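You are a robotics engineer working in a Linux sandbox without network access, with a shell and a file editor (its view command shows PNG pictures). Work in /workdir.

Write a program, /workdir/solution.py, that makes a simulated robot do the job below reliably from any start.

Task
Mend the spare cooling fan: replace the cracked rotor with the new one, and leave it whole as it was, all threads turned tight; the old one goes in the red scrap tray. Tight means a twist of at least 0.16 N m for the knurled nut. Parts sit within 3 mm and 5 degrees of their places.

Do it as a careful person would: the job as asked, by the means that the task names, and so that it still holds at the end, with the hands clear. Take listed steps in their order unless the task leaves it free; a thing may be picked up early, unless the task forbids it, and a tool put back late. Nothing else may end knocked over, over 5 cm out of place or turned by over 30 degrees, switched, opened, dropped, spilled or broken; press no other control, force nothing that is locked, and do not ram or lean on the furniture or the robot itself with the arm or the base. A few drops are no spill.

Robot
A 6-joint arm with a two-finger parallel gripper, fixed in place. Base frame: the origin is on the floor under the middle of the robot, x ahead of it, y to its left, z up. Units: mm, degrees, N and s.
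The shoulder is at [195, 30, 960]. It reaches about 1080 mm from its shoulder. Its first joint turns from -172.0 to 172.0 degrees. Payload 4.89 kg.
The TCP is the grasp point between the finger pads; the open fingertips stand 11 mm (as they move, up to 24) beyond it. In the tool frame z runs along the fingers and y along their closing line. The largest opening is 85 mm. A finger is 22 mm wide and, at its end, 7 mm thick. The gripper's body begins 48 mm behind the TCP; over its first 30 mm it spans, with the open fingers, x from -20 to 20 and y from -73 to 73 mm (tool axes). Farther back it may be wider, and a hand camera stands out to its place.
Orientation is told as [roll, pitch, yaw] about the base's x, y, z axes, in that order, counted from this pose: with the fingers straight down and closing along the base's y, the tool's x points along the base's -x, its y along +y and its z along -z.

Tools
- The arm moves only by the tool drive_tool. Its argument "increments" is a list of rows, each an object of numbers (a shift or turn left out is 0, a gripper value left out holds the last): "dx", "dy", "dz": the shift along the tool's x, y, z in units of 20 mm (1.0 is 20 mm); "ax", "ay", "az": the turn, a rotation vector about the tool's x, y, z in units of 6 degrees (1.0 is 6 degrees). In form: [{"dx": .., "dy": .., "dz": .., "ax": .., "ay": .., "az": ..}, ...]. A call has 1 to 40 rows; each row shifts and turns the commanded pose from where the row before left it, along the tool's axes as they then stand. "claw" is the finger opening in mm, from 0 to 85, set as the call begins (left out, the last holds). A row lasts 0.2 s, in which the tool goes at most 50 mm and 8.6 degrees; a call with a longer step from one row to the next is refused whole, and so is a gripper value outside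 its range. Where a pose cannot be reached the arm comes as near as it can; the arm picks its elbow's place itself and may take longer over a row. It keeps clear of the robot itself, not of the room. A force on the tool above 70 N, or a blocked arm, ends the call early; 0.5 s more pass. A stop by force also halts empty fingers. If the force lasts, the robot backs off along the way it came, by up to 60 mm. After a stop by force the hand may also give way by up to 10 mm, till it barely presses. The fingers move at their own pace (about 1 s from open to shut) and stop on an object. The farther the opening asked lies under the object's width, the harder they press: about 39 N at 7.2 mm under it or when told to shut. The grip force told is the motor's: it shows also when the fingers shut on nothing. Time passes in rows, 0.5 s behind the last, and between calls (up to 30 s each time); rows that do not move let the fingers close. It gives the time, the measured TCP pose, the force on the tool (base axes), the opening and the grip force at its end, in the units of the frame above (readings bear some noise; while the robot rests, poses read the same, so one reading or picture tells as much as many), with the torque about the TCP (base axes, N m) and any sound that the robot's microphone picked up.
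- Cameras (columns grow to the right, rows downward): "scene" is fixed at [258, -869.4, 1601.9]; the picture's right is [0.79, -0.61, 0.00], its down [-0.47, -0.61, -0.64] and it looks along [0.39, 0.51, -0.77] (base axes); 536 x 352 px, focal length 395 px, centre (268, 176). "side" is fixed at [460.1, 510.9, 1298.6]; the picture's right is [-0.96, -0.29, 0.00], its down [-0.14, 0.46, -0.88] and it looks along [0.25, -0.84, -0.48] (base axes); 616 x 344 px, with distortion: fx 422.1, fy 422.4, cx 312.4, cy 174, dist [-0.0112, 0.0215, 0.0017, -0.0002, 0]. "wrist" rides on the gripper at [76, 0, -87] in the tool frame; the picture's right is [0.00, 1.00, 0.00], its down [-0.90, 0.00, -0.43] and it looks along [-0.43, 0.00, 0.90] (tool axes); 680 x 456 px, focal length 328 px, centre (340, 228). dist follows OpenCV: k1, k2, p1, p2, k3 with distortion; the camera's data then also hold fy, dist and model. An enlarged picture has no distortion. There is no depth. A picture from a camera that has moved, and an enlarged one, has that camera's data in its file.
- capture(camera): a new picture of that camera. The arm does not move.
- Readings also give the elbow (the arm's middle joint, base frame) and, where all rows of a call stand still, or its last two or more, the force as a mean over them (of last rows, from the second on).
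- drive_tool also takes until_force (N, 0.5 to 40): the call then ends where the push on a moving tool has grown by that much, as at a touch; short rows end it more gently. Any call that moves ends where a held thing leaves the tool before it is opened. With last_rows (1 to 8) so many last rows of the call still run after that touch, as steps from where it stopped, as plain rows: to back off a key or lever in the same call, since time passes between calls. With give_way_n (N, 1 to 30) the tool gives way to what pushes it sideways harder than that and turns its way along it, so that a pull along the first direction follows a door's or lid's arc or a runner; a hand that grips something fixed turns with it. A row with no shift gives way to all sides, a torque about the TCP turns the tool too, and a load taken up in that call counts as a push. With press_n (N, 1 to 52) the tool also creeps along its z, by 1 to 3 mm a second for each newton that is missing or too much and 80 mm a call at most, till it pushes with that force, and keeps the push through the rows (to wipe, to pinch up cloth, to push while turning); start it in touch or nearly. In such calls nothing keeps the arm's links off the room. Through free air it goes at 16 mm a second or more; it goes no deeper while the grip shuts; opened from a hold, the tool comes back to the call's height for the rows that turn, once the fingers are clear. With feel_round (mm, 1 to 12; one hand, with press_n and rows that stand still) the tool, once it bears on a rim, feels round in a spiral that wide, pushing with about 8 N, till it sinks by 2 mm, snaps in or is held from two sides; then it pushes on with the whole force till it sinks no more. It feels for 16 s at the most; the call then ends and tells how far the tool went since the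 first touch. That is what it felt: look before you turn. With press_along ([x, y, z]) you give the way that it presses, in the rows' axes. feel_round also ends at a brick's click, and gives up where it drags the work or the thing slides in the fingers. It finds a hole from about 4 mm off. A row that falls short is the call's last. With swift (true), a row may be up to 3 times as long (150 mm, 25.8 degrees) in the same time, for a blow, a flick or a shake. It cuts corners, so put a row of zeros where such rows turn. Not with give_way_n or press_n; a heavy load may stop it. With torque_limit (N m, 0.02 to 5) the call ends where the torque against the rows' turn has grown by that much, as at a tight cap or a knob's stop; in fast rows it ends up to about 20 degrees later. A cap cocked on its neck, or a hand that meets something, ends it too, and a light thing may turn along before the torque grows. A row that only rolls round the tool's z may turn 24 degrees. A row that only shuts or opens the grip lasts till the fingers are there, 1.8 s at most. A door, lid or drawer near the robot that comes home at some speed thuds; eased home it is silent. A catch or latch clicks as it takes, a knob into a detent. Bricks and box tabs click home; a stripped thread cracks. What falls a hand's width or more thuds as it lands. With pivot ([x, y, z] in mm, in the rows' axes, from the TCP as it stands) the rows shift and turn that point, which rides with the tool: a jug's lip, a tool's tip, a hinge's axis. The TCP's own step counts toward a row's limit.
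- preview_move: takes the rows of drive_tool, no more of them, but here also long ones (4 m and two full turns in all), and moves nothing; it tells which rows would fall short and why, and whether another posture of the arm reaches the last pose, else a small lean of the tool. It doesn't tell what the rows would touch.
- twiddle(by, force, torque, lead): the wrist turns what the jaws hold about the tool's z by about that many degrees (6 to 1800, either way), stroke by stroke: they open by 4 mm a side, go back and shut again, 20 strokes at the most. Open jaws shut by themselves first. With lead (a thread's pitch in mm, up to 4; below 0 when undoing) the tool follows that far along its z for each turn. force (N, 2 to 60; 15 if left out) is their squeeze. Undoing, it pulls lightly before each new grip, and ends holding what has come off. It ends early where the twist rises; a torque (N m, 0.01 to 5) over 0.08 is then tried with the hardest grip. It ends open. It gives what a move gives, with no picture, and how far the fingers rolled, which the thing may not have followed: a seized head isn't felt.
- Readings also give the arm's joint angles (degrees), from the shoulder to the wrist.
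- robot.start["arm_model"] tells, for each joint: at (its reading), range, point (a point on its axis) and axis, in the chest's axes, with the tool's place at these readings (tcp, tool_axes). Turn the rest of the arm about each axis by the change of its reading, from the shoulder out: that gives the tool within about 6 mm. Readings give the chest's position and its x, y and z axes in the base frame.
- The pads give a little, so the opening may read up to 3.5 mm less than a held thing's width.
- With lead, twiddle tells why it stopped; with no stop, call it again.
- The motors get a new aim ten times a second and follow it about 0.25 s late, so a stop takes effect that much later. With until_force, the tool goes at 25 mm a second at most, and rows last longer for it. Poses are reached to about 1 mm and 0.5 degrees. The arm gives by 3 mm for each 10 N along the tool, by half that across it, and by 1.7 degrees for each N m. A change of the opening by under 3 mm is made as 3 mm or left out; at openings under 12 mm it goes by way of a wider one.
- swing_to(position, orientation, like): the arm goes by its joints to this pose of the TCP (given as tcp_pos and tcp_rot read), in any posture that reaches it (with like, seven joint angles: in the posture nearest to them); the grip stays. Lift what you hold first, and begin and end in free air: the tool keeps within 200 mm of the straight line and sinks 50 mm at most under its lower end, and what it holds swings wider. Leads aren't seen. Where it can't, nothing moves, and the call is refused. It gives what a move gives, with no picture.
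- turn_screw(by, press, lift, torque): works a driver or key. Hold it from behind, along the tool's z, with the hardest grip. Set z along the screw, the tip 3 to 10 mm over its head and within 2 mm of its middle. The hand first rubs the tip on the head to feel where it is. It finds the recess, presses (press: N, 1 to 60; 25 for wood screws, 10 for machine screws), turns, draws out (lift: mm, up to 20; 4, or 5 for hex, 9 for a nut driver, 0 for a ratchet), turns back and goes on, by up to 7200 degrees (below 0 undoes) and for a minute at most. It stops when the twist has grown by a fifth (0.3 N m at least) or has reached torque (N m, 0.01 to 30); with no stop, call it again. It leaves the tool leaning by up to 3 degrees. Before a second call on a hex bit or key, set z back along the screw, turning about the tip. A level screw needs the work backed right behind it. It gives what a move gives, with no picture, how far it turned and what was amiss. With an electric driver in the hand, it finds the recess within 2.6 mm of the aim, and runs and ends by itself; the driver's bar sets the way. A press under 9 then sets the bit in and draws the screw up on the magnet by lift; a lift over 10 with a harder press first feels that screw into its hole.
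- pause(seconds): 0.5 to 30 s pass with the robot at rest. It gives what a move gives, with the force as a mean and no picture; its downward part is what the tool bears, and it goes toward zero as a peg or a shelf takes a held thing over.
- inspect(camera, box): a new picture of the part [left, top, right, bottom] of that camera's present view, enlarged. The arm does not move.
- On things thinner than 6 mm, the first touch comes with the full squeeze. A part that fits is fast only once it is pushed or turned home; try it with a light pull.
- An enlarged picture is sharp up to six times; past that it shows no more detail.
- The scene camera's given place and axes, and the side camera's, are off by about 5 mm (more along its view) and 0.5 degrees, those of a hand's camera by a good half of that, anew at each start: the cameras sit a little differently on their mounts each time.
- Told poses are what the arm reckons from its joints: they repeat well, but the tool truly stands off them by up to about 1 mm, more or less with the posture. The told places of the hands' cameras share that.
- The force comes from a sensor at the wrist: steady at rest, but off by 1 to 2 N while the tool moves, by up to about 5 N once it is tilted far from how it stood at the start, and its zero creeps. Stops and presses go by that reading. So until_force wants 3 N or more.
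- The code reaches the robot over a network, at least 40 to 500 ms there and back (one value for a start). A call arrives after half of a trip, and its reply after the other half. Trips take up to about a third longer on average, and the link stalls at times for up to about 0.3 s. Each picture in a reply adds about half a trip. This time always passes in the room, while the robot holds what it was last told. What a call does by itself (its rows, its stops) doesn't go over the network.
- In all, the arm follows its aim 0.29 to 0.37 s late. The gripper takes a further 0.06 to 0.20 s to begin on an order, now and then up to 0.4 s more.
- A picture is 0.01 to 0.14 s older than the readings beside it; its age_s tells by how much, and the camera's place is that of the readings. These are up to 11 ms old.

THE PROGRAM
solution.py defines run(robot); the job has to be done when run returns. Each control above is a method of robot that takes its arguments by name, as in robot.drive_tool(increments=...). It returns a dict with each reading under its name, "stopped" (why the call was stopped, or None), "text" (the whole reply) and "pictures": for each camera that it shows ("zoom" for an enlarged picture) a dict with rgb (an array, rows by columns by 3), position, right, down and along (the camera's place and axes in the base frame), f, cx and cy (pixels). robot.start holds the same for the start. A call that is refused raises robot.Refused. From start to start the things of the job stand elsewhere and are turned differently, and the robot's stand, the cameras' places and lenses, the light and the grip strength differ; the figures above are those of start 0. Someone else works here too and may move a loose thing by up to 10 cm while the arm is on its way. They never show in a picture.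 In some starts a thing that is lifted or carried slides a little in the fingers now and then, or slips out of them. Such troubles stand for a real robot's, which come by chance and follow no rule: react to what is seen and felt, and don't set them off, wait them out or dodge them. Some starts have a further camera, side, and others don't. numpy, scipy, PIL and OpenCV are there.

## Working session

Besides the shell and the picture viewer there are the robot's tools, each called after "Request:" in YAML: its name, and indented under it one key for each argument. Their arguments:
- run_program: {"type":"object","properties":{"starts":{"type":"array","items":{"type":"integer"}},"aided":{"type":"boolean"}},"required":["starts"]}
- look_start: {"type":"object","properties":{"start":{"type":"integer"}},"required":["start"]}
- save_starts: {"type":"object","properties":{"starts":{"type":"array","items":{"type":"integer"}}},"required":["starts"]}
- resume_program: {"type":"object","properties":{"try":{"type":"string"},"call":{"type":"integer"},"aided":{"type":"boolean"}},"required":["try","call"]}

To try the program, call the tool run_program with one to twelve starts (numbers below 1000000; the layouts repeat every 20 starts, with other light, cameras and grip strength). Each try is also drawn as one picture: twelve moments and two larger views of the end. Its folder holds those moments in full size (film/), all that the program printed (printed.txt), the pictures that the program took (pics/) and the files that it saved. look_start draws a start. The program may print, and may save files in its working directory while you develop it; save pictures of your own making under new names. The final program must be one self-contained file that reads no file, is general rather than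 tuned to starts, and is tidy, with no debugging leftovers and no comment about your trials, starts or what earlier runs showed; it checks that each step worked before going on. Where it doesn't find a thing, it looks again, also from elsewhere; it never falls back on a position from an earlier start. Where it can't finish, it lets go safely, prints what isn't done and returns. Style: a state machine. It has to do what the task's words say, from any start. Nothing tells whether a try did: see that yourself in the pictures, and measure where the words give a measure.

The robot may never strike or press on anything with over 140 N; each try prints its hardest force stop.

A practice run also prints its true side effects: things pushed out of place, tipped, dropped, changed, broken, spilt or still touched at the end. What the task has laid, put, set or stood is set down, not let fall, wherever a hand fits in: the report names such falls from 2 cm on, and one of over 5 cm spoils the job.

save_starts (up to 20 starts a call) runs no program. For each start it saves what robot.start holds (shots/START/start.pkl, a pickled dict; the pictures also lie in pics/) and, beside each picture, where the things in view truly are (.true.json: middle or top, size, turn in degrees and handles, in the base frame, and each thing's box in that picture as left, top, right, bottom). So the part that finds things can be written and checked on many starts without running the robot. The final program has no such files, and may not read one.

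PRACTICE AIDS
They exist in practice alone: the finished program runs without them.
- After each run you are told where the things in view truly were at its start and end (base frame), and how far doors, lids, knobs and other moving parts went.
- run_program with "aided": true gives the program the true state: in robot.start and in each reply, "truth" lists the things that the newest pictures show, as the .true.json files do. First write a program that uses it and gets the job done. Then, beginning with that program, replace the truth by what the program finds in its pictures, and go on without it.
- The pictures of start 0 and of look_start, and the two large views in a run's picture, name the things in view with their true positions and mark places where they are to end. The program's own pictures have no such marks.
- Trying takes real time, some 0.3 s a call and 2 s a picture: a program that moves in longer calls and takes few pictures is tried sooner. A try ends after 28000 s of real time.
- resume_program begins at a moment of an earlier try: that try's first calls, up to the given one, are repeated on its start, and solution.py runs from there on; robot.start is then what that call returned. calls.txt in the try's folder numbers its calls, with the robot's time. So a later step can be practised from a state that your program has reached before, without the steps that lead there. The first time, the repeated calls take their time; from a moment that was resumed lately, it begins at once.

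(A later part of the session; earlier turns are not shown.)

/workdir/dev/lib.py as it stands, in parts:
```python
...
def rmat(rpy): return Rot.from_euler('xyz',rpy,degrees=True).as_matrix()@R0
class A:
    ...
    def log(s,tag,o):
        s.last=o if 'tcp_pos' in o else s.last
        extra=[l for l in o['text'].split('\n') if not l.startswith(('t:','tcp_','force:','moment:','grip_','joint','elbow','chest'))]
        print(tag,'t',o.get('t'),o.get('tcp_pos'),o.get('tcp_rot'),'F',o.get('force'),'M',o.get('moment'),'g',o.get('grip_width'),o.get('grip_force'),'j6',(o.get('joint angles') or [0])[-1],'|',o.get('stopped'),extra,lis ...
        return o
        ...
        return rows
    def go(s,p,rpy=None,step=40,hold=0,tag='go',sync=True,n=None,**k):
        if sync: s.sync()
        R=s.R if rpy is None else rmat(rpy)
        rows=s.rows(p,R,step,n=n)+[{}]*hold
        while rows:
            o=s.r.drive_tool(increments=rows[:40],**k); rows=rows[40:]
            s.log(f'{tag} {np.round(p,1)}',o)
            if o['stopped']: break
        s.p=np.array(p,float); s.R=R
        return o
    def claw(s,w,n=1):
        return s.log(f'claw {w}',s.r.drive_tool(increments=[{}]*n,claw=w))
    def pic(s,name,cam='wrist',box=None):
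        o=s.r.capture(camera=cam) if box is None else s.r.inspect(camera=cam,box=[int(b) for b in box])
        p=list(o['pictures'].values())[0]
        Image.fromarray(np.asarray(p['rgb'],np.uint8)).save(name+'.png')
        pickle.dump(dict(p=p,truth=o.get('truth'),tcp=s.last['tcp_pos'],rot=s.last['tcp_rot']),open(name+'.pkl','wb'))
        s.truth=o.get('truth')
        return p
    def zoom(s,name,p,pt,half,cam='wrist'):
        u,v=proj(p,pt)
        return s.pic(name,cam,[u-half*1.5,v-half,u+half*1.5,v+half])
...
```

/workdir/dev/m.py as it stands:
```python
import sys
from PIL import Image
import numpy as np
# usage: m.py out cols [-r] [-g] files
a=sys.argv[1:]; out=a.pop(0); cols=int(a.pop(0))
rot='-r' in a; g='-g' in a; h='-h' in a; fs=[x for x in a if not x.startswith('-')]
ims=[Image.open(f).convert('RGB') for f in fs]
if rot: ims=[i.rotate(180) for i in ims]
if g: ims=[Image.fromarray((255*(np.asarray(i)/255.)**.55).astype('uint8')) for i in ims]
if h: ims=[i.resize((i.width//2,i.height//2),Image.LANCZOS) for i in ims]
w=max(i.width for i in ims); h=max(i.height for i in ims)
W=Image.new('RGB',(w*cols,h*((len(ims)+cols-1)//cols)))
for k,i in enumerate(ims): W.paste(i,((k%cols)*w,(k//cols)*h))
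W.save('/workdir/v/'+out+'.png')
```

View /workdir/v/a.png

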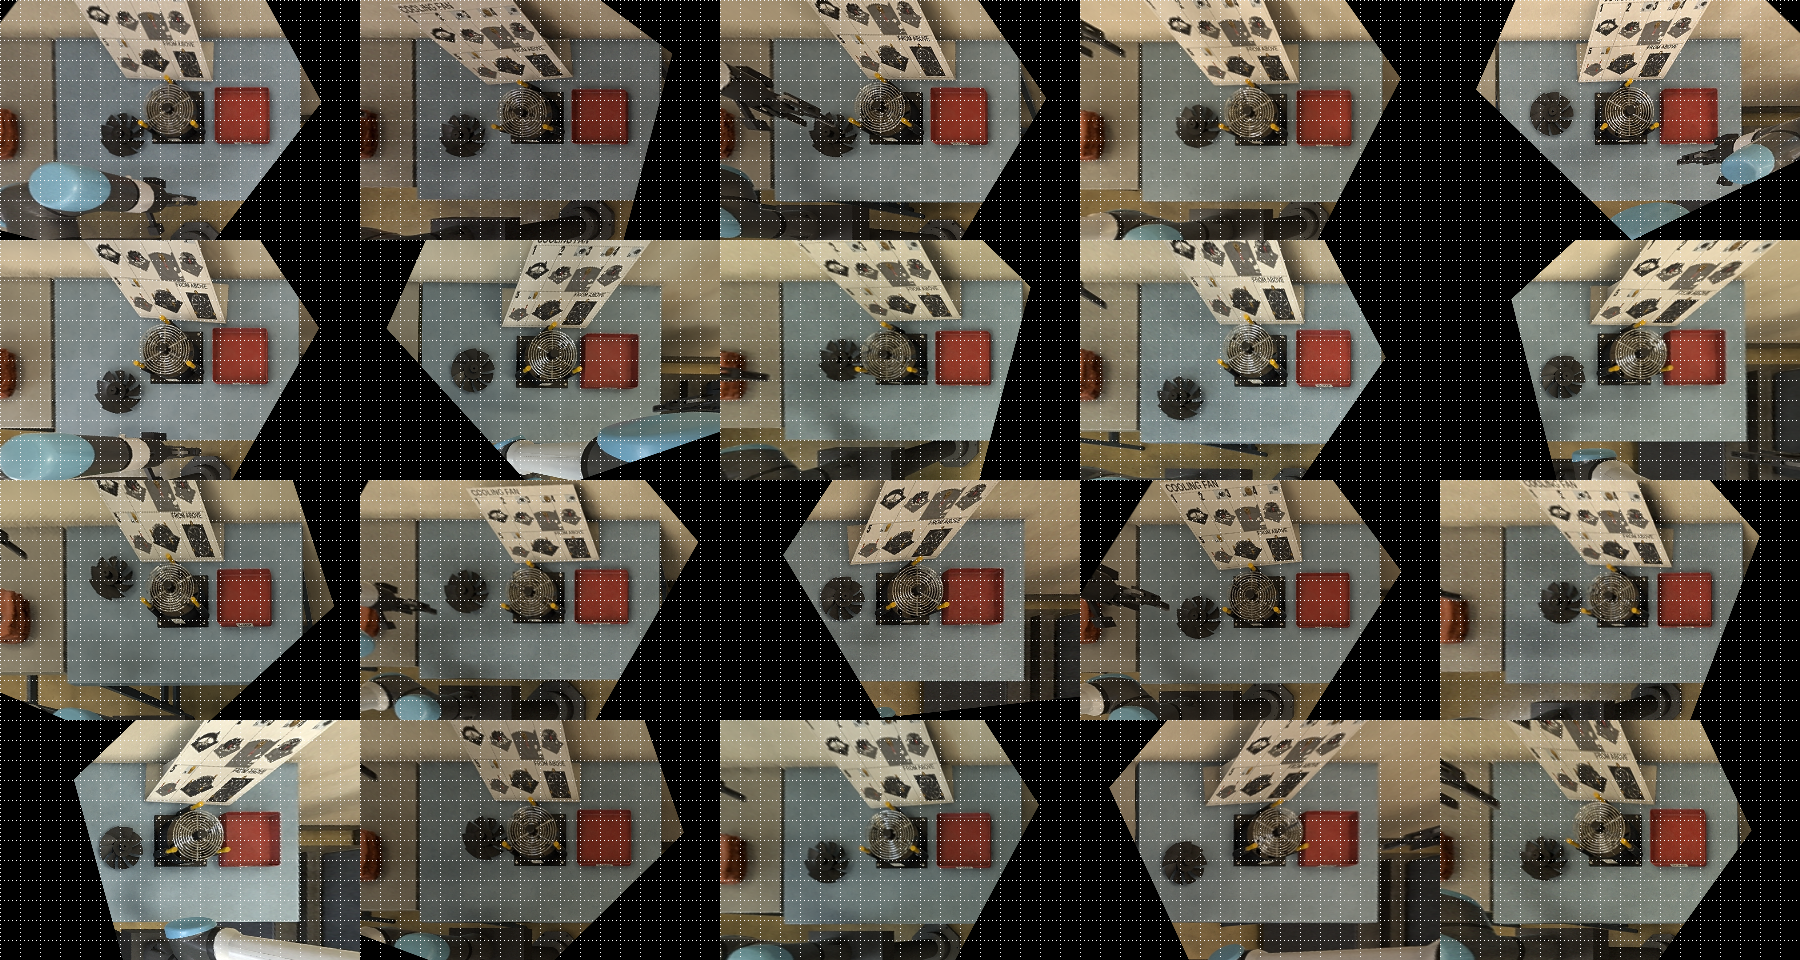

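```bash
cd /workdir/runs/003_start0; cut -c1-230 printed.txt | sed 's/| None \[\] \[\]//' | head -62; python3 ../../dev/m.py a 2 -g c0.png c0z.png c1z.png c2z.png c3.png c3z.png
```

```text
go [ 520 -310  800] t 2.7 [520.1, -309.3, 799.8] [-0.1, 0.2, -0.1] F [0.3, -0.7, -0.3] M [0.11, 0.05, 0.02] g 85.3 0.2 j6 -47.7 
pause t 4.3 [519.8, -309.6, 800.0] [-0.1, 0.1, -0.1] F [0.0, -0.7, -0.2] M [0.11, 0.01, 0.01] g 85.3 0.1 j6 -47.8 | None ['mean force: [0.18, -0.77, -0.19]'] []
pause t 6.9 [519.8, -309.6, 800.0] [-0.1, 0.1, -0.1] F [0.3, -0.9, -0.2] M [0.12, 0.04, 0.01] g 85.3 0.1 j6 -47.8 | None ['mean force: [0.17, -0.79, -0.18]'] []
zero t 7.8 [519.8, -309.6, 800.0] [-0.1, 0.1, -0.1] F [0.2, -0.8, -0.1] M [0.11, 0.04, 0.01] g 85.3 0.0 j6 -47.8 | None ['mean force: [0.18, -0.8, -0.16]'] []
go [ 520.2 -310.   800. ] t 8.8 [519.8, -309.6, 800.0] [-0.1, 0.1, -0.1] F [0.0, -0.9, -0.1] M [0.13, 0.0, 0.01] g 85.3 0.0 j6 -47.8 
go [ 520.4 -310.   800. ] t 9.7 [520.6, -310.3, 800.1] [-0.1, 0.1, -0.1] F [0.0, -1.1, -0.4] M [0.15, 0.0, 0.0] g 85.3 0.0 j6 -47.8 
go [ 520.6 -310.   800. ] t 10.6 [520.6, -310.2, 800.0] [-0.1, 0.1, -0.1] F [-0.1, -1.0, -0.5] M [0.15, -0.01, 0.0] g 85.3 0.1 j6 -47.8 
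go [ 520.8 -310.   800. ] t 11.6 [520.6, -310.2, 800.0] [-0.1, 0.1, -0.1] F [-0.1, -0.7, -0.2] M [0.11, -0.01, 0.01] g 85.3 0.0 j6 -47.8 
go [ 520.6 -309.8  800. ] t 12.5 [520.6, -310.2, 800.0] [-0.1, 0.1, -0.1] F [-0.3, -0.9, -0.3] M [0.14, -0.04, 0.0] g 85.3 0.1 j6 -47.8 
go [ 520.4 -309.6  800. ] t 13.4 [520.6, -310.2, 800.0] [-0.1, 0.1, -0.1] F [-0.3, -0.8, -0.2] M [0.12, -0.04, 0.0] g 85.3 0.1 j6 -47.8 
go [ 520.2 -309.4  800. ] t 14.3 [519.9, -309.5, 799.8] [-0.1, 0.1, -0.1] F [-0.1, -0.4, -0.2] M [0.08, 0.01, 0.0] g 85.3 0.2 j6 -47.8 
go [ 520.  -309.2  800. ] t 15.2 [519.9, -309.5, 799.8] [-0.1, 0.1, -0.1] F [-0.1, -0.4, -0.5] M [0.07, -0.01, 0.0] g 85.3 0.1 j6 -47.8 
go [ 520 -310  775] t 17.2 [519.9, -309.7, 775.0] [-0.1, 0.1, -0.1] F [0.0, 0.0, -0.1] M [0.0, 0.01, 0.01] g 85.3 0.1 j6 -47.8 | None ['mean force: [0.07, -0.11, -0.33]'] []
go [ 520 -310  745] t 23.4 [520.0, -310.1, 750.7] [-0.1, 0.1, -0.1] F [0.3, -0.2, 0.2] M [0.03, 0.04, 0.02] g 85.3 0.1 j6 -47.8 | stopped in row 28: the force on the tool changed by as much as was asked; the commanded pose now lie
pause t 25.0 [520.0, -310.1, 750.7] [-0.1, 0.1, -0.1] F [0.4, -0.2, 0.2] M [0.05, 0.06, 0.0] g 85.3 0.2 j6 -47.8 | None ['mean force: [0.48, -0.29, 0.22]'] []
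zero t 25.9 [520.0, -310.1, 750.7] [-0.1, 0.1, -0.1] F [0.6, -0.3, 0.0] M [0.05, 0.09, 0.01] g 85.3 0.2 j6 -47.8 | None ['mean force: [0.5, -0.24, 0.19]'] []
go [ 520 -310  775] t 27.9 [520.1, -310.0, 774.6] [0.2, -0.3, 0.3] F [0.2, -0.5, -0.1] M [0.09, 0.03, 0.01] g 50.4 0.0 j6 -48.4 | None ['mean force: [0.14, -0.45, -0.14]'] []
go [ 520 -310  745] t 31.9 [520.3, -309.9, 760.8] [0.1, -0.2, 0.3] F [0.2, -0.2, 0.8] M [0.08, 0.03, 0.01] g 50.4 0.0 j6 -48.4 | stopped in row 17: the force on the tool changed by as much as was asked; the commanded pose now lies
pause t 33.5 [520.3, -309.9, 760.8] [0.1, -0.2, 0.3] F [0.2, -0.1, 0.4] M [0.06, 0.02, 0.01] g 50.0 0.2 j6 -48.4 | None ['mean force: [0.26, -0.14, 0.59]'] []
zero t 34.5 [520.3, -309.9, 760.8] [0.1, -0.2, 0.3] F [0.2, -0.1, 0.7] M [0.05, 0.04, 0.02] g 50.0 0.1 j6 -48.4 | None ['mean force: [0.23, -0.16, 0.53]'] []
go [ 520 -310  775] t 36.4 [519.4, -309.2, 774.6] [0.1, -0.2, -0.2] F [0.1, -0.7, -0.7] M [0.13, 0.02, 0.0] g 36.3 0.1 j6 -47.9 | None ['mean force: [0.03, -0.49, -0.53]'] []
go [ 520 -310  745] t 40.1 [519.6, -309.5, 762.9] [0.1, -0.2, -0.2] F [0.4, -0.9, 0.1] M [0.15, 0.07, 0.01] g 35.9 0.0 j6 -47.9 | stopped in row 15: the force on the tool changed by as much as was asked; the commanded pose now lie
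pause t 41.7 [519.6, -309.6, 762.9] [0.1, -0.2, -0.2] F [0.4, -0.7, -0.1] M [0.11, 0.07, 0.01] g 35.9 0.1 j6 -47.9 | None ['mean force: [0.37, -0.76, -0.18]'] []
zero t 42.6 [519.6, -309.6, 762.9] [0.1, -0.2, -0.2] F [0.4, -0.7, -0.3] M [0.11, 0.09, 0.01] g 35.9 0.1 j6 -47.9 | None ['mean force: [0.42, -0.82, -0.21]'] []
go [ 520 -310  775] t 44.6 [519.7, -309.4, 774.5] [-0.3, 0.1, 0.3] F [0.2, 0.0, -0.6] M [0.02, 0.02, 0.0] g 22.1 0.0 j6 -48.2 | None ['mean force: [0.14, -0.07, -0.58]'] []
go [ 520 -310  745] t 47.9 [520.5, -310.4, 763.7] [-0.2, 0.1, 0.3] F [0.5, -0.3, 0.0] M [0.06, 0.09, 0.01] g 22.1 0.0 j6 -48.1 | stopped in row 14: the force on the tool changed by as much as was asked; the commanded pose now lies
pause t 49.5 [520.5, -310.4, 763.8] [-0.3, 0.1, 0.3] F [0.4, -0.3, -0.2] M [0.05, 0.08, 0.0] g 22.1 0.1 j6 -48.1 | None ['mean force: [0.51, -0.28, -0.1]'] []
zero t 50.4 [520.5, -310.4, 763.8] [-0.3, 0.1, 0.3] F [0.7, -0.1, -0.2] M [0.04, 0.1, 0.01] g 22.1 0.0 j6 -48.1 | None ['mean force: [0.5, -0.29, -0.14]'] []
go [ 520 -310  775] t 52.4 [519.5, -309.5, 775.1] [0.5, 0.2, -0.2] F [0.3, -0.9, -1.0] M [0.14, 0.03, 0.0] g 0.0 29.2 j6 -47.8 | None ['mean force: [0.21, -0.78, -0.87]'] []
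go [ 520 -310  745] t 55.9 [519.7, -309.6, 763.4] [0.5, 0.2, -0.2] F [0.6, -0.2, 0.1] M [0.03, 0.08, 0.01] g 0.0 29.2 j6 -47.8 | stopped in row 14: the force on the tool changed by as much as was asked; the commanded pose now lies
pause t 57.5 [519.7, -309.6, 763.4] [0.5, 0.2, -0.2] F [0.6, -0.2, 0.2] M [0.02, 0.08, 0.01] g 0.0 29.2 j6 -47.8 | None ['mean force: [0.63, -0.31, 0.21]'] []
zero t 58.4 [519.7, -309.6, 763.4] [0.5, 0.2, -0.2] F [0.4, -0.4, 0.0] M [0.08, 0.06, 0.01] g 0.0 29.1 j6 -47.8 | None ['mean force: [0.61, -0.25, 0.16]'] []
t: 55.9
tcp_pos: [519.7, -309.6, 763.4]
tcp_rot: [0.5, 0.2, -0.2]
force: [0.6, -0.2, 0.1]
moment: [0.03, 0.08, 0.01]
grip_width: 0.0
grip_force: 29.2
joint angles: [-48.0, 30.2, 0.0, 114.7, 144.4, 89.8, -47.8]
elbow: [207.9, -153.9, 1327.1]
joints allow a turn about the tool's z of: [220.0, -120.0]
chest position: [0.1, -0.1, 960.1]
chest axes: [[1.0, 0.0, 0.0], [0.0, 1.0, 0.0], [0.0, 0.0, 1.0]]
stopped in row 14: the force on the tool changed by as much as was asked; the commanded pose now lies on the row's line, as far along as the tool got
go [ 520 -310  880] t 59.7 [519.8, -309.6, 880.6] [-0.1, -0.4, -0.2] F [0.5, -0.7, -0.3] M [0.1, 0.08, 0.0] g 45.1 0.1 j6 -47.8 
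go [ 687. -426.  880.] t 62.6 [687.1, -425.4, 879.4] [0.2, 0.4, 60.3] F [0.0, 0.0, -0.6] M [0.0, 0.0, -0.02] g 45.1 0.0 j6 -104.5 | None ['mean force: [0.47, -0.67, -0.34]'] []
go [ 687. -426.  832.] t 64.2 [687.3, -426.2, 831.8] [-0.2, -0.2, 59.8] F [0.5, -0.4, -0.5] M [0.08, 0.08, 0.0] g 45.1 0.0 j6 -104.2 | None ['mean force: [0.47, -0.64, -0.6]'] []
go [ 687. -426.  832.] t 65.5 [686.8, -425.7, 831.9] [0.2, 0.1, 60.2] F [0.3, -0.4, -0.4] M [0.06, 0.05, 0.01] g 45.1 0.0 j6 -104.5 | None ['mean force: [0.29, -0.52, -0.36]'] []
claw 10 t 67.7 [687.1, -425.9, 832.1] [0.2, 0.1, 60.2] F [2.2, -1.7, 0.4] M [0.12, 0.05, 0.01] g 21.6 38.9 j6 -104.5 | None ['mean force: [1.34, -1.2, -0.01]'] []
pause t 69.3 [687.1, -425.9, 832.1] [0.2, 0.1, 60.2] F [2.3, -1.7, 0.7] M [0.09, 0.04, 0.01] g 21.6 37.7 j6 -104.5 | None ['mean force: [2.26, -1.76, 0.46]'] []
pull t 70.9 [687.2, -425.9, 832.1] [0.2, 0.1, 60.2] F [1.1, -1.3, -2.4] M [0.11, 0.06, 0.01] g 21.6 38.1 j6 -104.5 
pull t 71.8 [687.2, -425.9, 832.2] [0.2, 0.1, 60.2] F [0.9, -1.1, -7.6] M [0.08, 0.06, 0.02] g 21.6 38.0 j6 -104.5 
pull t 72.7 [687.1, -425.9, 836.9] [0.2, 0.1, 60.2] F [0.3, -0.7, -0.6] M [0.12, 0.03, 0.0] g 21.6 38.3 j6 -104.5 | None ['heard: pop'] []
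pull t 73.8 [687.3, -425.8, 837.8] [0.2, 0.1, 60.2] F [0.2, -0.8, -0.8] M [0.13, 0.03, 0.01] g 21.6 38.1 j6 -104.5 
pull t 74.8 [687.1, -426.0, 839.9] [0.2, 0.1, 60.2] F [0.4, -0.4, -0.6] M [0.09, 0.07, 0.0] g 21.6 38.4 j6 -104.5 
pull t 75.7 [687.1, -426.1, 840.7] [0.2, 0.1, 60.2] F [0.0, -0.5, -0.6] M [0.09, 0.03, 0.0] g 21.6 38.0 j6 -104.5 
pull t 76.6 [687.2, -425.9, 842.9] [0.2, 0.1, 60.2] F [0.4, -0.4, -0.7] M [0.07, 0.07, -0.01] g 21.6 38.1 j6 -104.5 
pull t 77.5 [687.1, -425.9, 844.0] [0.2, 0.1, 60.2] F [0.6, -0.2, -1.0] M [0.04, 0.09, 0.0] g 21.6 37.7 j6 -104.5 
pull t 78.5 [687.1, -426.0, 846.1] [0.2, 0.1, 60.2] F [0.3, -0.5, -0.6] M [0.07, 0.05, -0.01] g 21.6 38.2 j6 -104.5 
pull t 79.4 [687.1, -426.1, 847.0] [0.2, 0.1, 60.2] F [0.5, -0.4, -0.4] M [0.06, 0.08, -0.01] g 21.6 38.4 j6 -104.5 
pull t 80.3 [687.1, -426.0, 848.1] [0.2, 0.1, 60.2] F [0.2, -0.2, -1.0] M [0.04, 0.03, -0.01] g 21.6 38.5 j6 -104.5 
```

View /workdir/v/a.png

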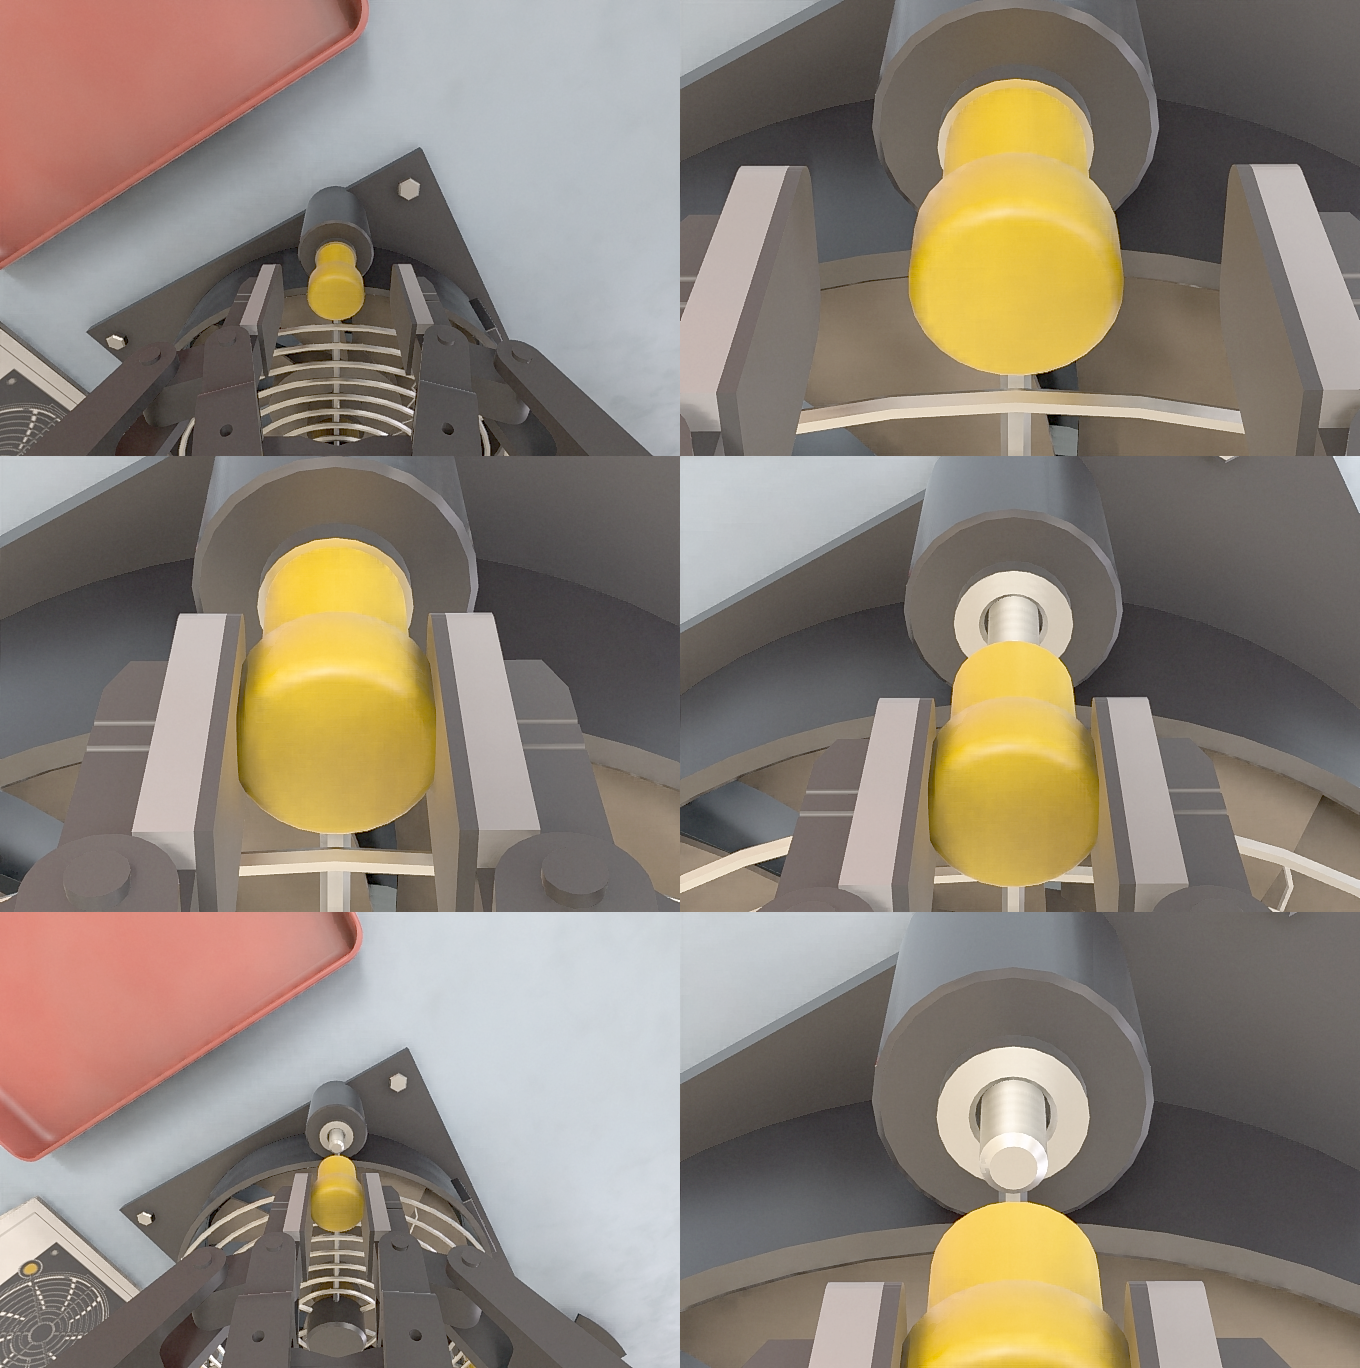

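```bash
cd /workdir; python3 - <<'EOF'
s=open('dev/lib.py').read()
s=s.replace("sync=True,n=None","sync=False,n=None")
s=s.replace("""        s.p=np.array(p,float); s.R=R
        return o""","""        if o['stopped']:
            d=np.array(p,float)-s.p; L=np.linalg.norm(d)
            if L>0: s.p=s.p+d/L*((np.array(o['tcp_pos'])-s.p)@d/L)
        else: s.p=np.array(p,float); s.R=R
        return o""")
s=s.replace("'elbow','chest'))]","'elbow','chest','stopped'))]").replace(",list(o.get('pictures',{})))",")").replace("o.get('stopped'),extra","(o.get('stopped') or '')[:150],extra or ''")
open('dev/lib.py','w').write(s)
EOF
cat > dev/e3.py <<'EOF'
def run(robot):
    a=A(robot)
    C=np.array([754.,-310,0])
    Z=lambda z:np.array([0,0,z])
    caps=[(C+[-67,-116,0],60,C+[-200,20,0]),(C+[134,0,0],0,C+[-260,60,0]),(C+[-67,116,0],-60,C+[-200,100,0])]
    for i,(c,yaw,park) in enumerate(caps):
        a.go(c+Z(880),[0,0,yaw],claw=45)
        p=a.pic(f'cap{i}'); a.zoom(f'cap{i}z',p,c+Z(808),50)
        a.go(c+Z(832),step=15)
        a.claw(10)
        a.go(c+Z(842),step=3)
        a.go(c+Z(880),step=15)
        p=a.pic(f'pin{i}'); a.zoom(f'pin{i}z',p,c+Z(800),38)
        a.go(park+Z(880),[0,0,0])
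        a.go(park+Z(785))
        a.go(park+Z(770),step=2,until_force=3)
        a.claw(40)
        a.go(park+Z(830))
        p=a.pic(f'park{i}'); a.zoom(f'park{i}z',p,park+Z(755),45)
        a.go(park+Z(880))
    a.go(C+Z(880),[0,0,0],claw=55)
    p=a.pic('knob'); a.zoom('knobz',p,C+Z(822),60)
    a.go(C+Z(837),step=15)
    a.claw(20)
    p=a.pic('knob1'); a.zoom('knob1z',p,C+Z(822),80)
    a.go(C+Z(860),step=4)
    a.go(C+Z(885),step=15)
    p=a.pic('knob2'); a.zoom('knob2z',p,C+Z(870),80)
    p=a.pic('side','side'); a.zoom('sidez',p,C+Z(810),50,'side')
    G=C+[-275,-170,0]
    a.go(G+Z(885)); a.go(G+Z(795)); a.go(G+Z(780),step=2,until_force=3)
    a.claw(55)
    a.go(G+Z(900)); p=a.pic('guard')
    a.go(C+Z(900)); p=a.pic('open')
    a.go(C+Z(850)); p=a.pic('nut'); a.zoom('nutz',p,C+Z(797),50)
    a.go(C+Z(814),step=15)
    a.claw(24)
    p=a.pic('nut1'); a.zoom('nut1z',p,C+Z(797),70)
    print(a.truth)
    o=a.log('tw',robot.twiddle(by=-1800,force=30,lead=-1.5))
    print(o['text'])
    p=a.pic('nut2'); a.zoom('nut2z',p,C+Z(800),70)
    print(a.truth)
EOF
cat dev/lib.py dev/e3.py > solution.py
```

```text
(no output)
```

Request:
run_program:
  starts: [0]
  aided: true

```text
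start 0: the program ran to its end; ended at 151 s after 82 calls; force stops 0; side effects: none; picture: runs/004_start0/film.png
truly, at the start (base frame, mm): new rotor middle [666.0, -43.0, 757.0], turned -70.0 degrees; wire guard middle [770.0, -310.0, 808.0], turned -90.0 degrees; knurled nut middle [754.0, -310.0, 795.0], turned -90.0 degrees; retaining cap middle [888.0, -310.0, 809.0], turned -90.0 degrees; retaining cap middle [687.0, -194.0, 809.0], turned -90.0 degrees; retaining cap middle [687.0, -426.0, 809.0], turned -90.0 degrees; cracked rotor middle [754.0, -310.0, 771.0], turned -90.0 degrees; red scrap tray top [754.0, -630.0, 744.0], turned -90.0 degrees
truly, at the end (base frame, mm): new rotor middle [666.0, -43.0, 757.0], turned -70.0 degrees; wire guard middle [495.0, -479.0, 758.0], turned -90.0 degrees; knurled nut middle [754.0, -310.0, 798.0], turned -148.0 degrees; retaining cap middle [495.0, -249.0, 754.0], turned -90.0 degrees; retaining cap middle [556.0, -209.0, 754.0], turned -30.0 degrees; retaining cap middle [554.0, -289.0, 754.0], turned -150.0 degrees; cracked rotor middle [754.0, -310.0, 771.0], turned -90.0 degrees; red scrap tray top [754.0, -630.0, 744.0], turned -90.0 degrees; leaflet middle [1035.0, -273.0, 873.0], turned -92.0 degrees; red scrap tray middle [754.0, -630.0, 755.0], turned -90.0 degrees
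]]}, {'name': 'red scrap tray', 'top': [754.0, -630.0, 744.0], 'size': [252.0, 252.0], 'yaw': -90.0}, {'name': 'leaflet', 'centre': [1035.0, -273.0, 873.0], 'size': [420.0, 193.0, 265.0], 'yaw': -92.0, 'tilt': 0, 'foot_top_z': [740.0, 1005.0]}, {'name': 'red scrap tray', 'centre': [754.0, -630.0, 755.0], 'size': [260.0, 260.0, 30.0], 'yaw': -90.0, 'tilt': 0, 'foot_top_z': [740.0, 770.0]}]
tw t 150.8 [753.4, -311.1, 817.0] [0.3, 0.2, 120.4] F [0.4, -0.2, -0.6] M [0.04, 0.07, -0.01] g 44.7 0.1 j6 -154.6 |  ['mean force: [0.48, -0.32, -0.6]', 'fingers rolled: -661.0', 'strokes: 6']
t: 150.8
tcp_pos: [753.4, -311.1, 817.0]
tcp_rot: [0.3, 0.2, 120.4]
force: [0.4, -0.2, -0.6]
mean force: [0.48, -0.32, -0.6]
moment: [0.04, 0.07, -0.01]
grip_width: 44.7
grip_force: 0.1
joint angles: [-34.2, 46.4, 0.0, 73.4, 119.8, 90.3, -154.6]
elbow: [318.0, -166.9, 1252.8]
chest position: [0.1, -0.1, 960.1]
chest axes: [[1.0, 0.0, 0.0], [0.0, 1.0, 0.0], [0.0, 0.0, 1.0]]
fingers rolled: -661.0
strokes: 6
[{'name': 'new rotor', 'centre': [666.0, -43.0, 757.0], 'size': [210.0, 212.0, 34.0], 'yaw': -70.0, 'tilt': 0, 'foot_top_z': [740.0, 774.0], 'handles': [[666.0, -43.0, 767.0]]}, {'name': 'wire guard', 'centre': [495.0, -479.0, 758.0], 'size': [250.0, 256.0, 37.0], 'yaw': -90.0, 'tilt': 0, 'foot_top_z': [740.0, 777.0], 'handles': [[479.0, -479.0, 770.0]]}, {'name': 'knurled nut', 'centre': [754.0, -310.0, 798.0], 'size': [30.0, 30.0, 14.0], 'yaw': -148.0, 'tilt': 0, 'foot_top_z': [791.0, 805.0]}, {'name': 'retaining cap', 'centre': [495.0, -249.0, 754.0], 'size': [22.0, 22.0, 29.0], 'yaw': -90.0, 'tilt': 0, 'foot_top_z': [740.0, 769.0]}, {'name': 'retaining cap', 'centre': [556.0, -209.0, 754.0], 'size': [22.0, 22.0, 29.0], 'yaw': -30.0, 'tilt': 0, 'foot_top_z': [740.0, 769.0]}, {'name': 'retaining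 cap', 'centre': [554.0, -289.0, 754.0], 'size': [22.0, 22.0, 29.0], 'yaw': -150.0, 'tilt': 0, 'foot_top_z': [740.0, 769.0]}, {'name': 'cracked rotor', 'centre': [754.0, -310.0, 771.0], 'size': [210.0, 212.0, 34.0], 'yaw': -90.0, 'tilt': 0, 'foot_top_z': [754.0, 788.0], 'handles': [[754.0, -310.0, 781.0]]}, {'name': 'red scrap tray', 'top': [754.0, -630.0, 744.0], 'size': [252.0, 252.0], 'yaw': -90.0}, {'name': 'leaflet', 'centre': [1035.0, -273.0, 873.0], 'size': [420.0, 193.0, 265.0], 'yaw': -92.0, 'tilt': 0, 'foot_top_z': [740.0, 1005.0]}, {'name': 'red scrap tray', 'centre': [754.0, -630.0, 755.0], 'size': [260.0, 260.0, 30.0], 'yaw': -90.0, 'tilt': 0, 'foot_top_z': [740.0, 770.0]}]
```

```bash
cd /workdir/runs/004_start0; grep -v "^\[{" printed.txt | cut -c1-190 | sed -n '3,10p;33,47p'; python3 ../../dev/m.py a 2 -g knobz.png knob2.png sidez.png guard.png open.png nutz.png nut1z.png park0z.png; tail -12 calls.txt
```

```text
claw 10 t 6.6 [687.3, -425.6, 832.3] [0.0, 0.0, 60.2] F [-0.5, 0.5, 0.2] M [0.02, 0.06, 0.02] g 21.6 37.6 j6 -104.5 |  ['mean force: [-0.14, 0.24, 0.14]']
go [ 687. -426.  842.] t 8.1 [687.3, -426.0, 842.3] [0.0, 0.0, 60.2] F [0.2, -0.4, -1.0] M [0.06, 0.04, 0.0] g 21.6 37.7 j6 -104.5 |  ['heard: pop']
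go [ 687. -426.  880.] t 9.5 [687.5, -425.9, 880.4] [0.0, 0.0, 60.2] F [0.0, -0.7, -0.6] M [0.12, 0.01, -0.01] g 21.6 37.5 j6 -104.5 |  
go [ 554. -290.  880.] t 12.7 [554.8, -290.1, 880.5] [0.1, 0.0, -0.2] F [0.3, -0.4, -0.6] M [0.08, 0.05, 0.01] g 21.6 38.1 j6 -43.8 |  
go [ 554. -290.  785.] t 14.0 [554.4, -289.6, 785.2] [0.2, 0.0, -0.1] F [0.1, -0.4, -0.5] M [0.06, 0.01, 0.01] g 21.6 37.8 j6 -43.8 |  
go [ 554. -290.  770.] t 15.8 [554.7, -289.9, 778.2] [0.2, 0.0, -0.1] F [0.1, -0.9, 0.0] M [0.12, 0.0, 0.01] g 21.6 37.5 j6 -43.8 | stopped in row 6: the force on the tool changed by as much
claw 40 t 17.1 [554.6, -289.9, 778.1] [0.2, 0.0, -0.1] F [-0.1, -0.9, -0.2] M [0.13, 0.0, 0.02] g 39.9 0.1 j6 -43.8 |  ['mean force: [-0.02, -0.98, -0.23]']
go [ 554. -290.  830.] t 18.3 [554.6, -290.0, 829.9] [0.1, 0.0, -0.1] F [0.0, -1.0, -0.8] M [0.15, 0.0, -0.01] g 39.9 0.0 j6 -43.8 |  
go [ 554. -210.  880.] t 59.7 [554.3, -209.7, 880.0] [-0.2, 0.1, -0.2] F [0.1, -0.7, -0.3] M [0.11, 0.03, 0.0] g 39.9 0.1 j6 -37.1 |  
go [ 754. -310.  880.] t 61.6 [754.5, -309.7, 880.2] [0.3, 0.0, -0.2] F [0.6, -0.4, -0.7] M [0.05, 0.09, 0.01] g 54.8 0.0 j6 -34.1 |  
go [ 754. -310.  837.] t 63.5 [754.0, -309.9, 837.2] [0.2, -0.1, -0.2] F [-0.2, -0.1, -0.3] M [0.03, -0.03, 0.02] g 54.8 0.1 j6 -34.1 |  
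claw 20 t 65.1 [753.9, -310.3, 837.5] [0.2, -0.2, -0.2] F [0.7, -2.3, 1.2] M [0.42, 0.1, 0.04] g 39.9 38.9 j6 -34.1 |  ['mean force: [-0.06, -1.31, 0.18]']
go [ 754. -310.  860.] t 67.6 [753.8, -310.1, 859.8] [0.2, -0.1, -0.2] F [-0.2, -0.4, -2.5] M [0.06, -0.03, 0.01] g 39.9 39.0 j6 -34.1 |  
go [ 754. -310.  885.] t 68.7 [754.0, -310.0, 885.1] [0.2, -0.1, -0.2] F [0.5, -0.1, -3.0] M [0.01, 0.07, 0.0] g 39.9 38.5 j6 -34.1 |  
go [ 479. -480.  885.] t 72.4 [478.2, -480.1, 884.7] [0.1, -0.1, -0.2] F [0.5, -0.9, -2.7] M [0.13, 0.08, 0.0] g 39.9 38.9 j6 -60.9 |  
go [ 479. -480.  795.] t 73.7 [478.6, -479.9, 794.7] [0.0, -0.1, -0.2] F [0.2, -0.4, -2.3] M [0.07, 0.04, 0.01] g 39.9 39.1 j6 -60.9 |  
go [ 479. -480.  780.] t 75.5 [478.5, -479.8, 787.6] [0.0, 0.0, -0.2] F [0.0, -0.1, -2.1] M [0.02, 0.02, 0.02] g 39.9 39.3 j6 -60.9 | stopped in row 6: the force on the tool changed by as mu
claw 55 t 76.9 [478.6, -479.9, 787.7] [0.0, 0.0, -0.2] F [-0.1, -0.1, 0.0] M [0.01, 0.0, 0.01] g 55.2 0.1 j6 -60.9 |  ['mean force: [0.15, -0.18, -0.47]']
go [ 479. -480.  900.] t 78.2 [478.5, -479.3, 900.0] [0.0, 0.0, -0.2] F [0.5, -0.6, -0.6] M [0.09, 0.08, 0.0] g 55.2 0.1 j6 -60.9 |  
go [ 754. -310.  900.] t 81.2 [754.5, -309.9, 900.0] [0.0, 0.0, -0.2] F [-0.3, -0.7, -0.3] M [0.1, -0.04, -0.01] g 55.2 0.1 j6 -34.0 |  
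go [ 754. -310.  850.] t 82.6 [754.7, -310.5, 850.0] [0.0, 0.0, -0.2] F [0.0, -0.3, -0.3] M [0.05, -0.01, 0.01] g 55.2 0.2 j6 -34.1 |  
go [ 754. -310.  814.] t 84.5 [753.9, -309.7, 813.5] [0.0, 0.0, -0.2] F [-0.1, -0.2, -0.6] M [0.04, -0.01, 0.0] g 55.2 0.0 j6 -34.1 |  
claw 24 t 86.7 [753.7, -310.9, 814.0] [-0.2, -0.1, -0.2] F [1.2, -4.3, -0.4] M [0.09, 0.01, 0.03] g 30.0 23.1 j6 -34.1 |  ['mean force: [0.83, -2.87, -0.33]']
71 81.2 s drive_tool
72 81.3 s capture
73 82.6 s drive_tool
74 82.7 s capture
75 83.0 s inspect
76 84.5 s drive_tool
77 86.7 s drive_tool
78 86.8 s capture
79 87.1 s inspect
80 150.8 s twiddle
81 150.9 s capture
82 151.2 s inspect
```

View /workdir/v/a.png

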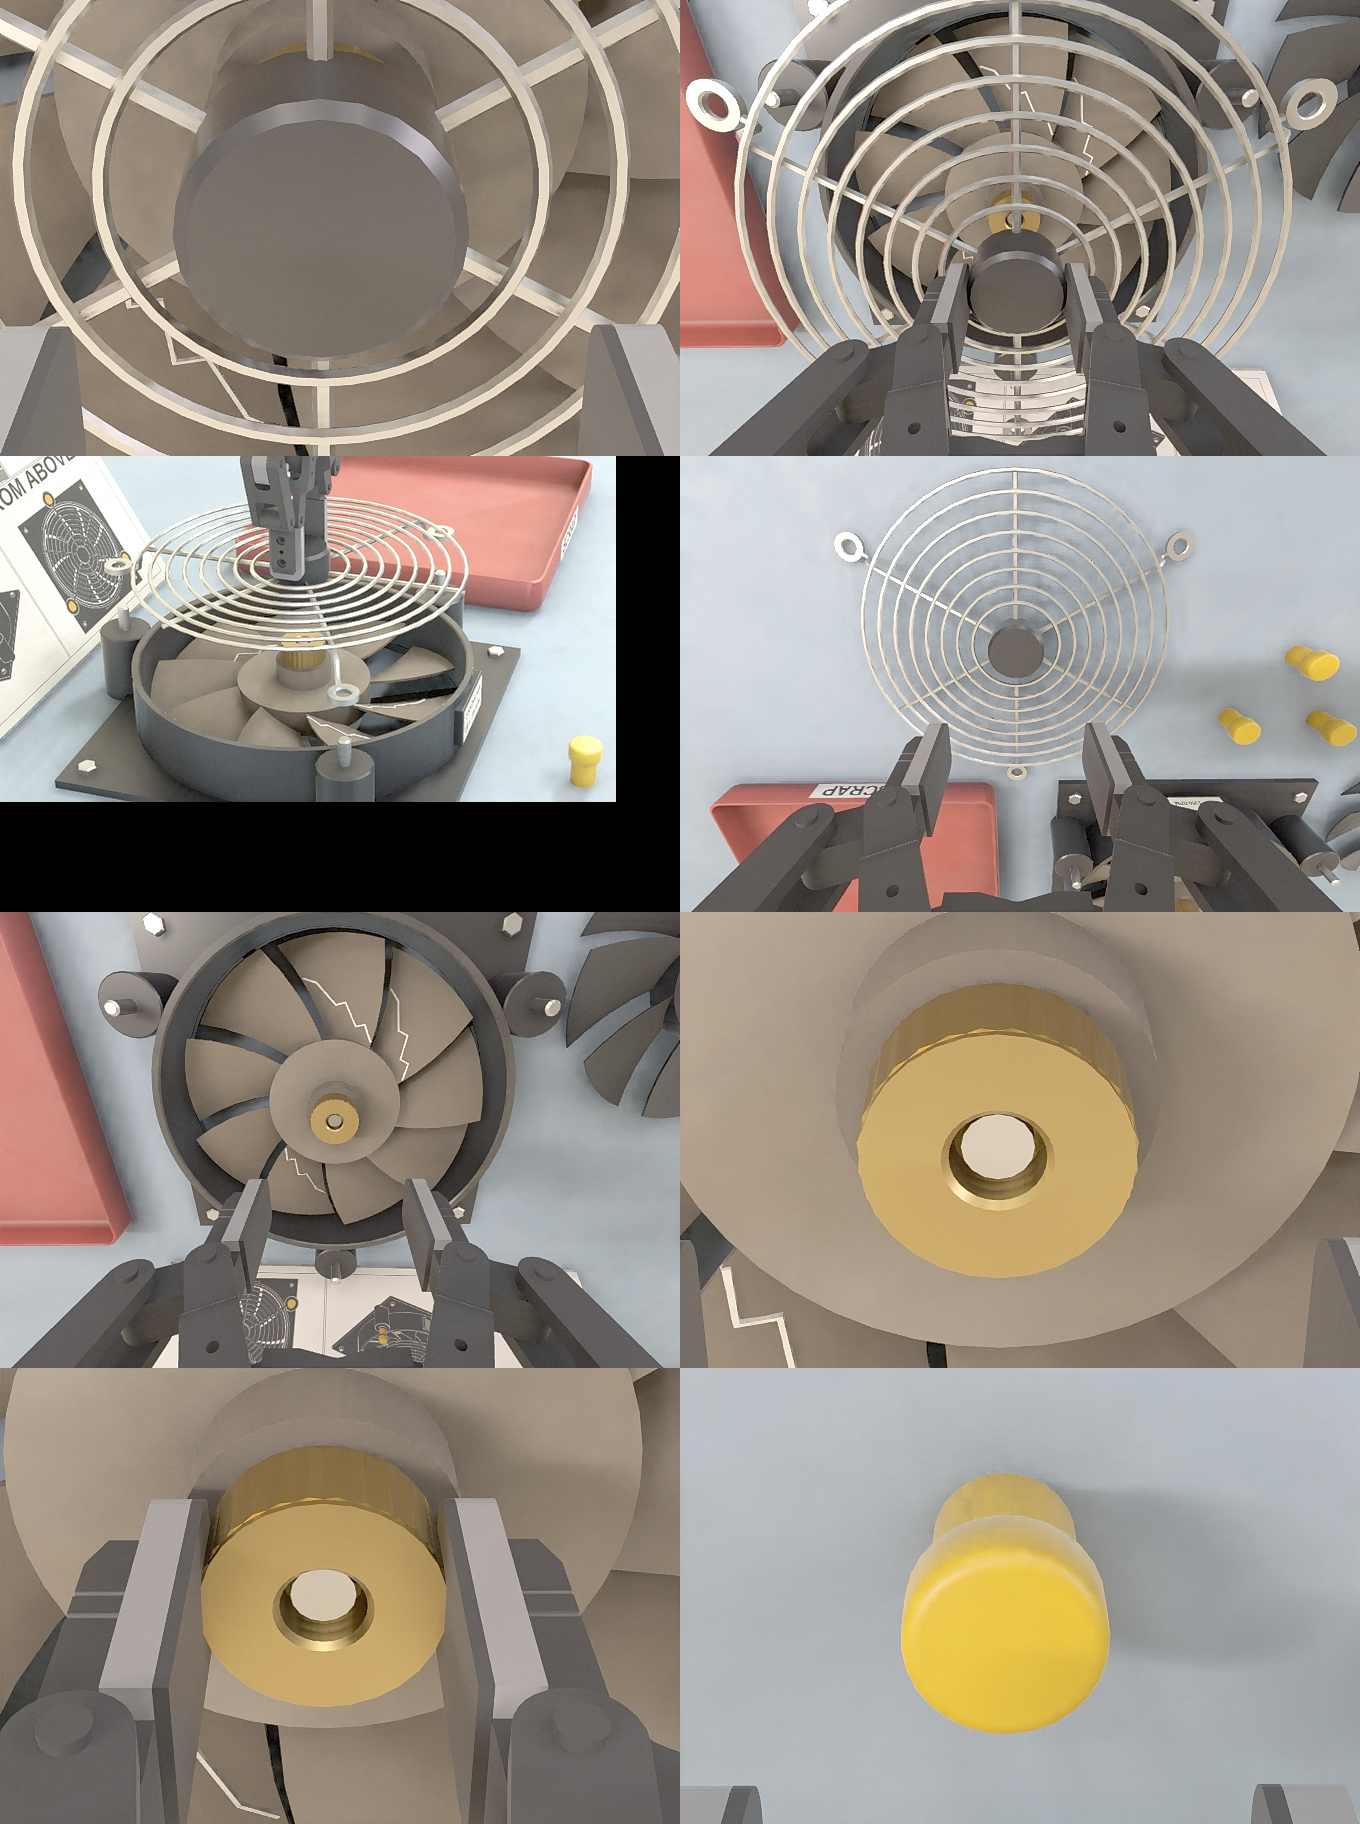

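```bash
cd /workdir; cat > dev/e4.py <<'EOF'
def tr(a,*names):
    print('TRUTH',[(t['name'],t.get('centre'),t['yaw'],t.get('tilt'),t.get('foot_top_z')) for t in a.truth if any(n in t['name'] for n in names)])
def run(robot):
    a=A(robot)
    C=np.array([754.,-310.8,0])
    Z=lambda z:np.array([0,0,z])
    a.p=np.array([754.,-310,814]); a.R=rmat([0,0,0])
    a.go(C+Z(814),claw=15,hold=3)
    for i in range(10):
        a.log('turn',robot.drive_tool(increments=[dict(az=-2/6),{},{}]))
    yaw=20
    def turn(deg,dz=0,**k):
        n=int(np.ceil(abs(deg)/(8 if dz else 20)))
        for j in range(0,n,40):
            o=a.log(f'turn {deg}',robot.drive_tool(increments=[dict(az=-deg/n/6,dz=-dz/n/20)]*min(40,n-j),**k))
        a.p=a.p+Z(dz)
    for k in range(8):
        a.claw(42); turn(-170-yaw); yaw=-170
        a.claw(15)
        turn(300,1.25); yaw=130
        a.log('pause',robot.pause(seconds=.5))
        a.pic('t'); tr(a,'nut','crack')
        o=a.go(a.p+Z(2),hold=3)
        if o['mean force'][2]>-3: break
        a.go(a.p-Z(2))
    a.R=rmat([0,0,130])
    a.go(C+Z(850),step=10)
    a.go(C+Z(850),[0,0,0])
    p=a.pic('spin'); a.zoom('spinz',p,C+Z(805),60); tr(a,'nut','crack')
    N=C+[-260,140,0]
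    a.go(N+Z(860)); a.go(N+Z(775)); a.go(N+Z(760),step=2,until_force=3); a.claw(50)
    a.go(N+Z(810)); p=a.pic('pnut'); a.zoom('pnutz',p,N+Z(750),50)
    a.go(N+Z(860)); a.go(C+Z(860),claw=55)
    p=a.pic('old'); a.zoom('oldz',p,C+Z(790),50)
    a.go(C+Z(799),step=15); a.claw(20)
    p=a.pic('old1'); a.zoom('old1z',p,C+Z(790),70)
    for i in range(4): a.go(a.p+Z(3),hold=3)
    a.go(C+Z(850),step=5); a.go(C+Z(875))
    p=a.pic('old2'); tr(a,'crack')
    T=np.array([754.,-630,0])
    a.go(T+Z(875)); a.go(T+Z(800)); a.go(T+Z(780),step=2,until_force=3); a.claw(55)
    a.go(T+Z(900)); p=a.pic('tray'); tr(a,'crack')
    a.go(C+Z(900)); p=a.pic('empty')
    a.go(C+Z(850)); p=a.pic('empty1'); a.zoom('empty1z',p,C+Z(778),50)
    a.go(C+[20,0,850],[0,-40,0]); p=a.pic('empty2'); a.zoom('empty2z',p,C+Z(778),90)
    p=a.pic('side','side'); a.zoom('sidez',p,C+Z(770),25,'side')
    a.go(C+Z(880),[0,0,0])
    W=np.array([666.,-43.5,0])
    a.go(W+Z(880)); a.go(W+Z(785),step=15); a.claw(20)
    a.go(W+Z(875),step=15); p=a.pic('new'); a.zoom('newz',p,W+Z(864),70)
    a.go(C+Z(875)); a.go(C+Z(850),hold=3); tr(a,'new')
EOF
cat dev/lib.py dev/e4.py > solution.py
```

```text
(no output)
```

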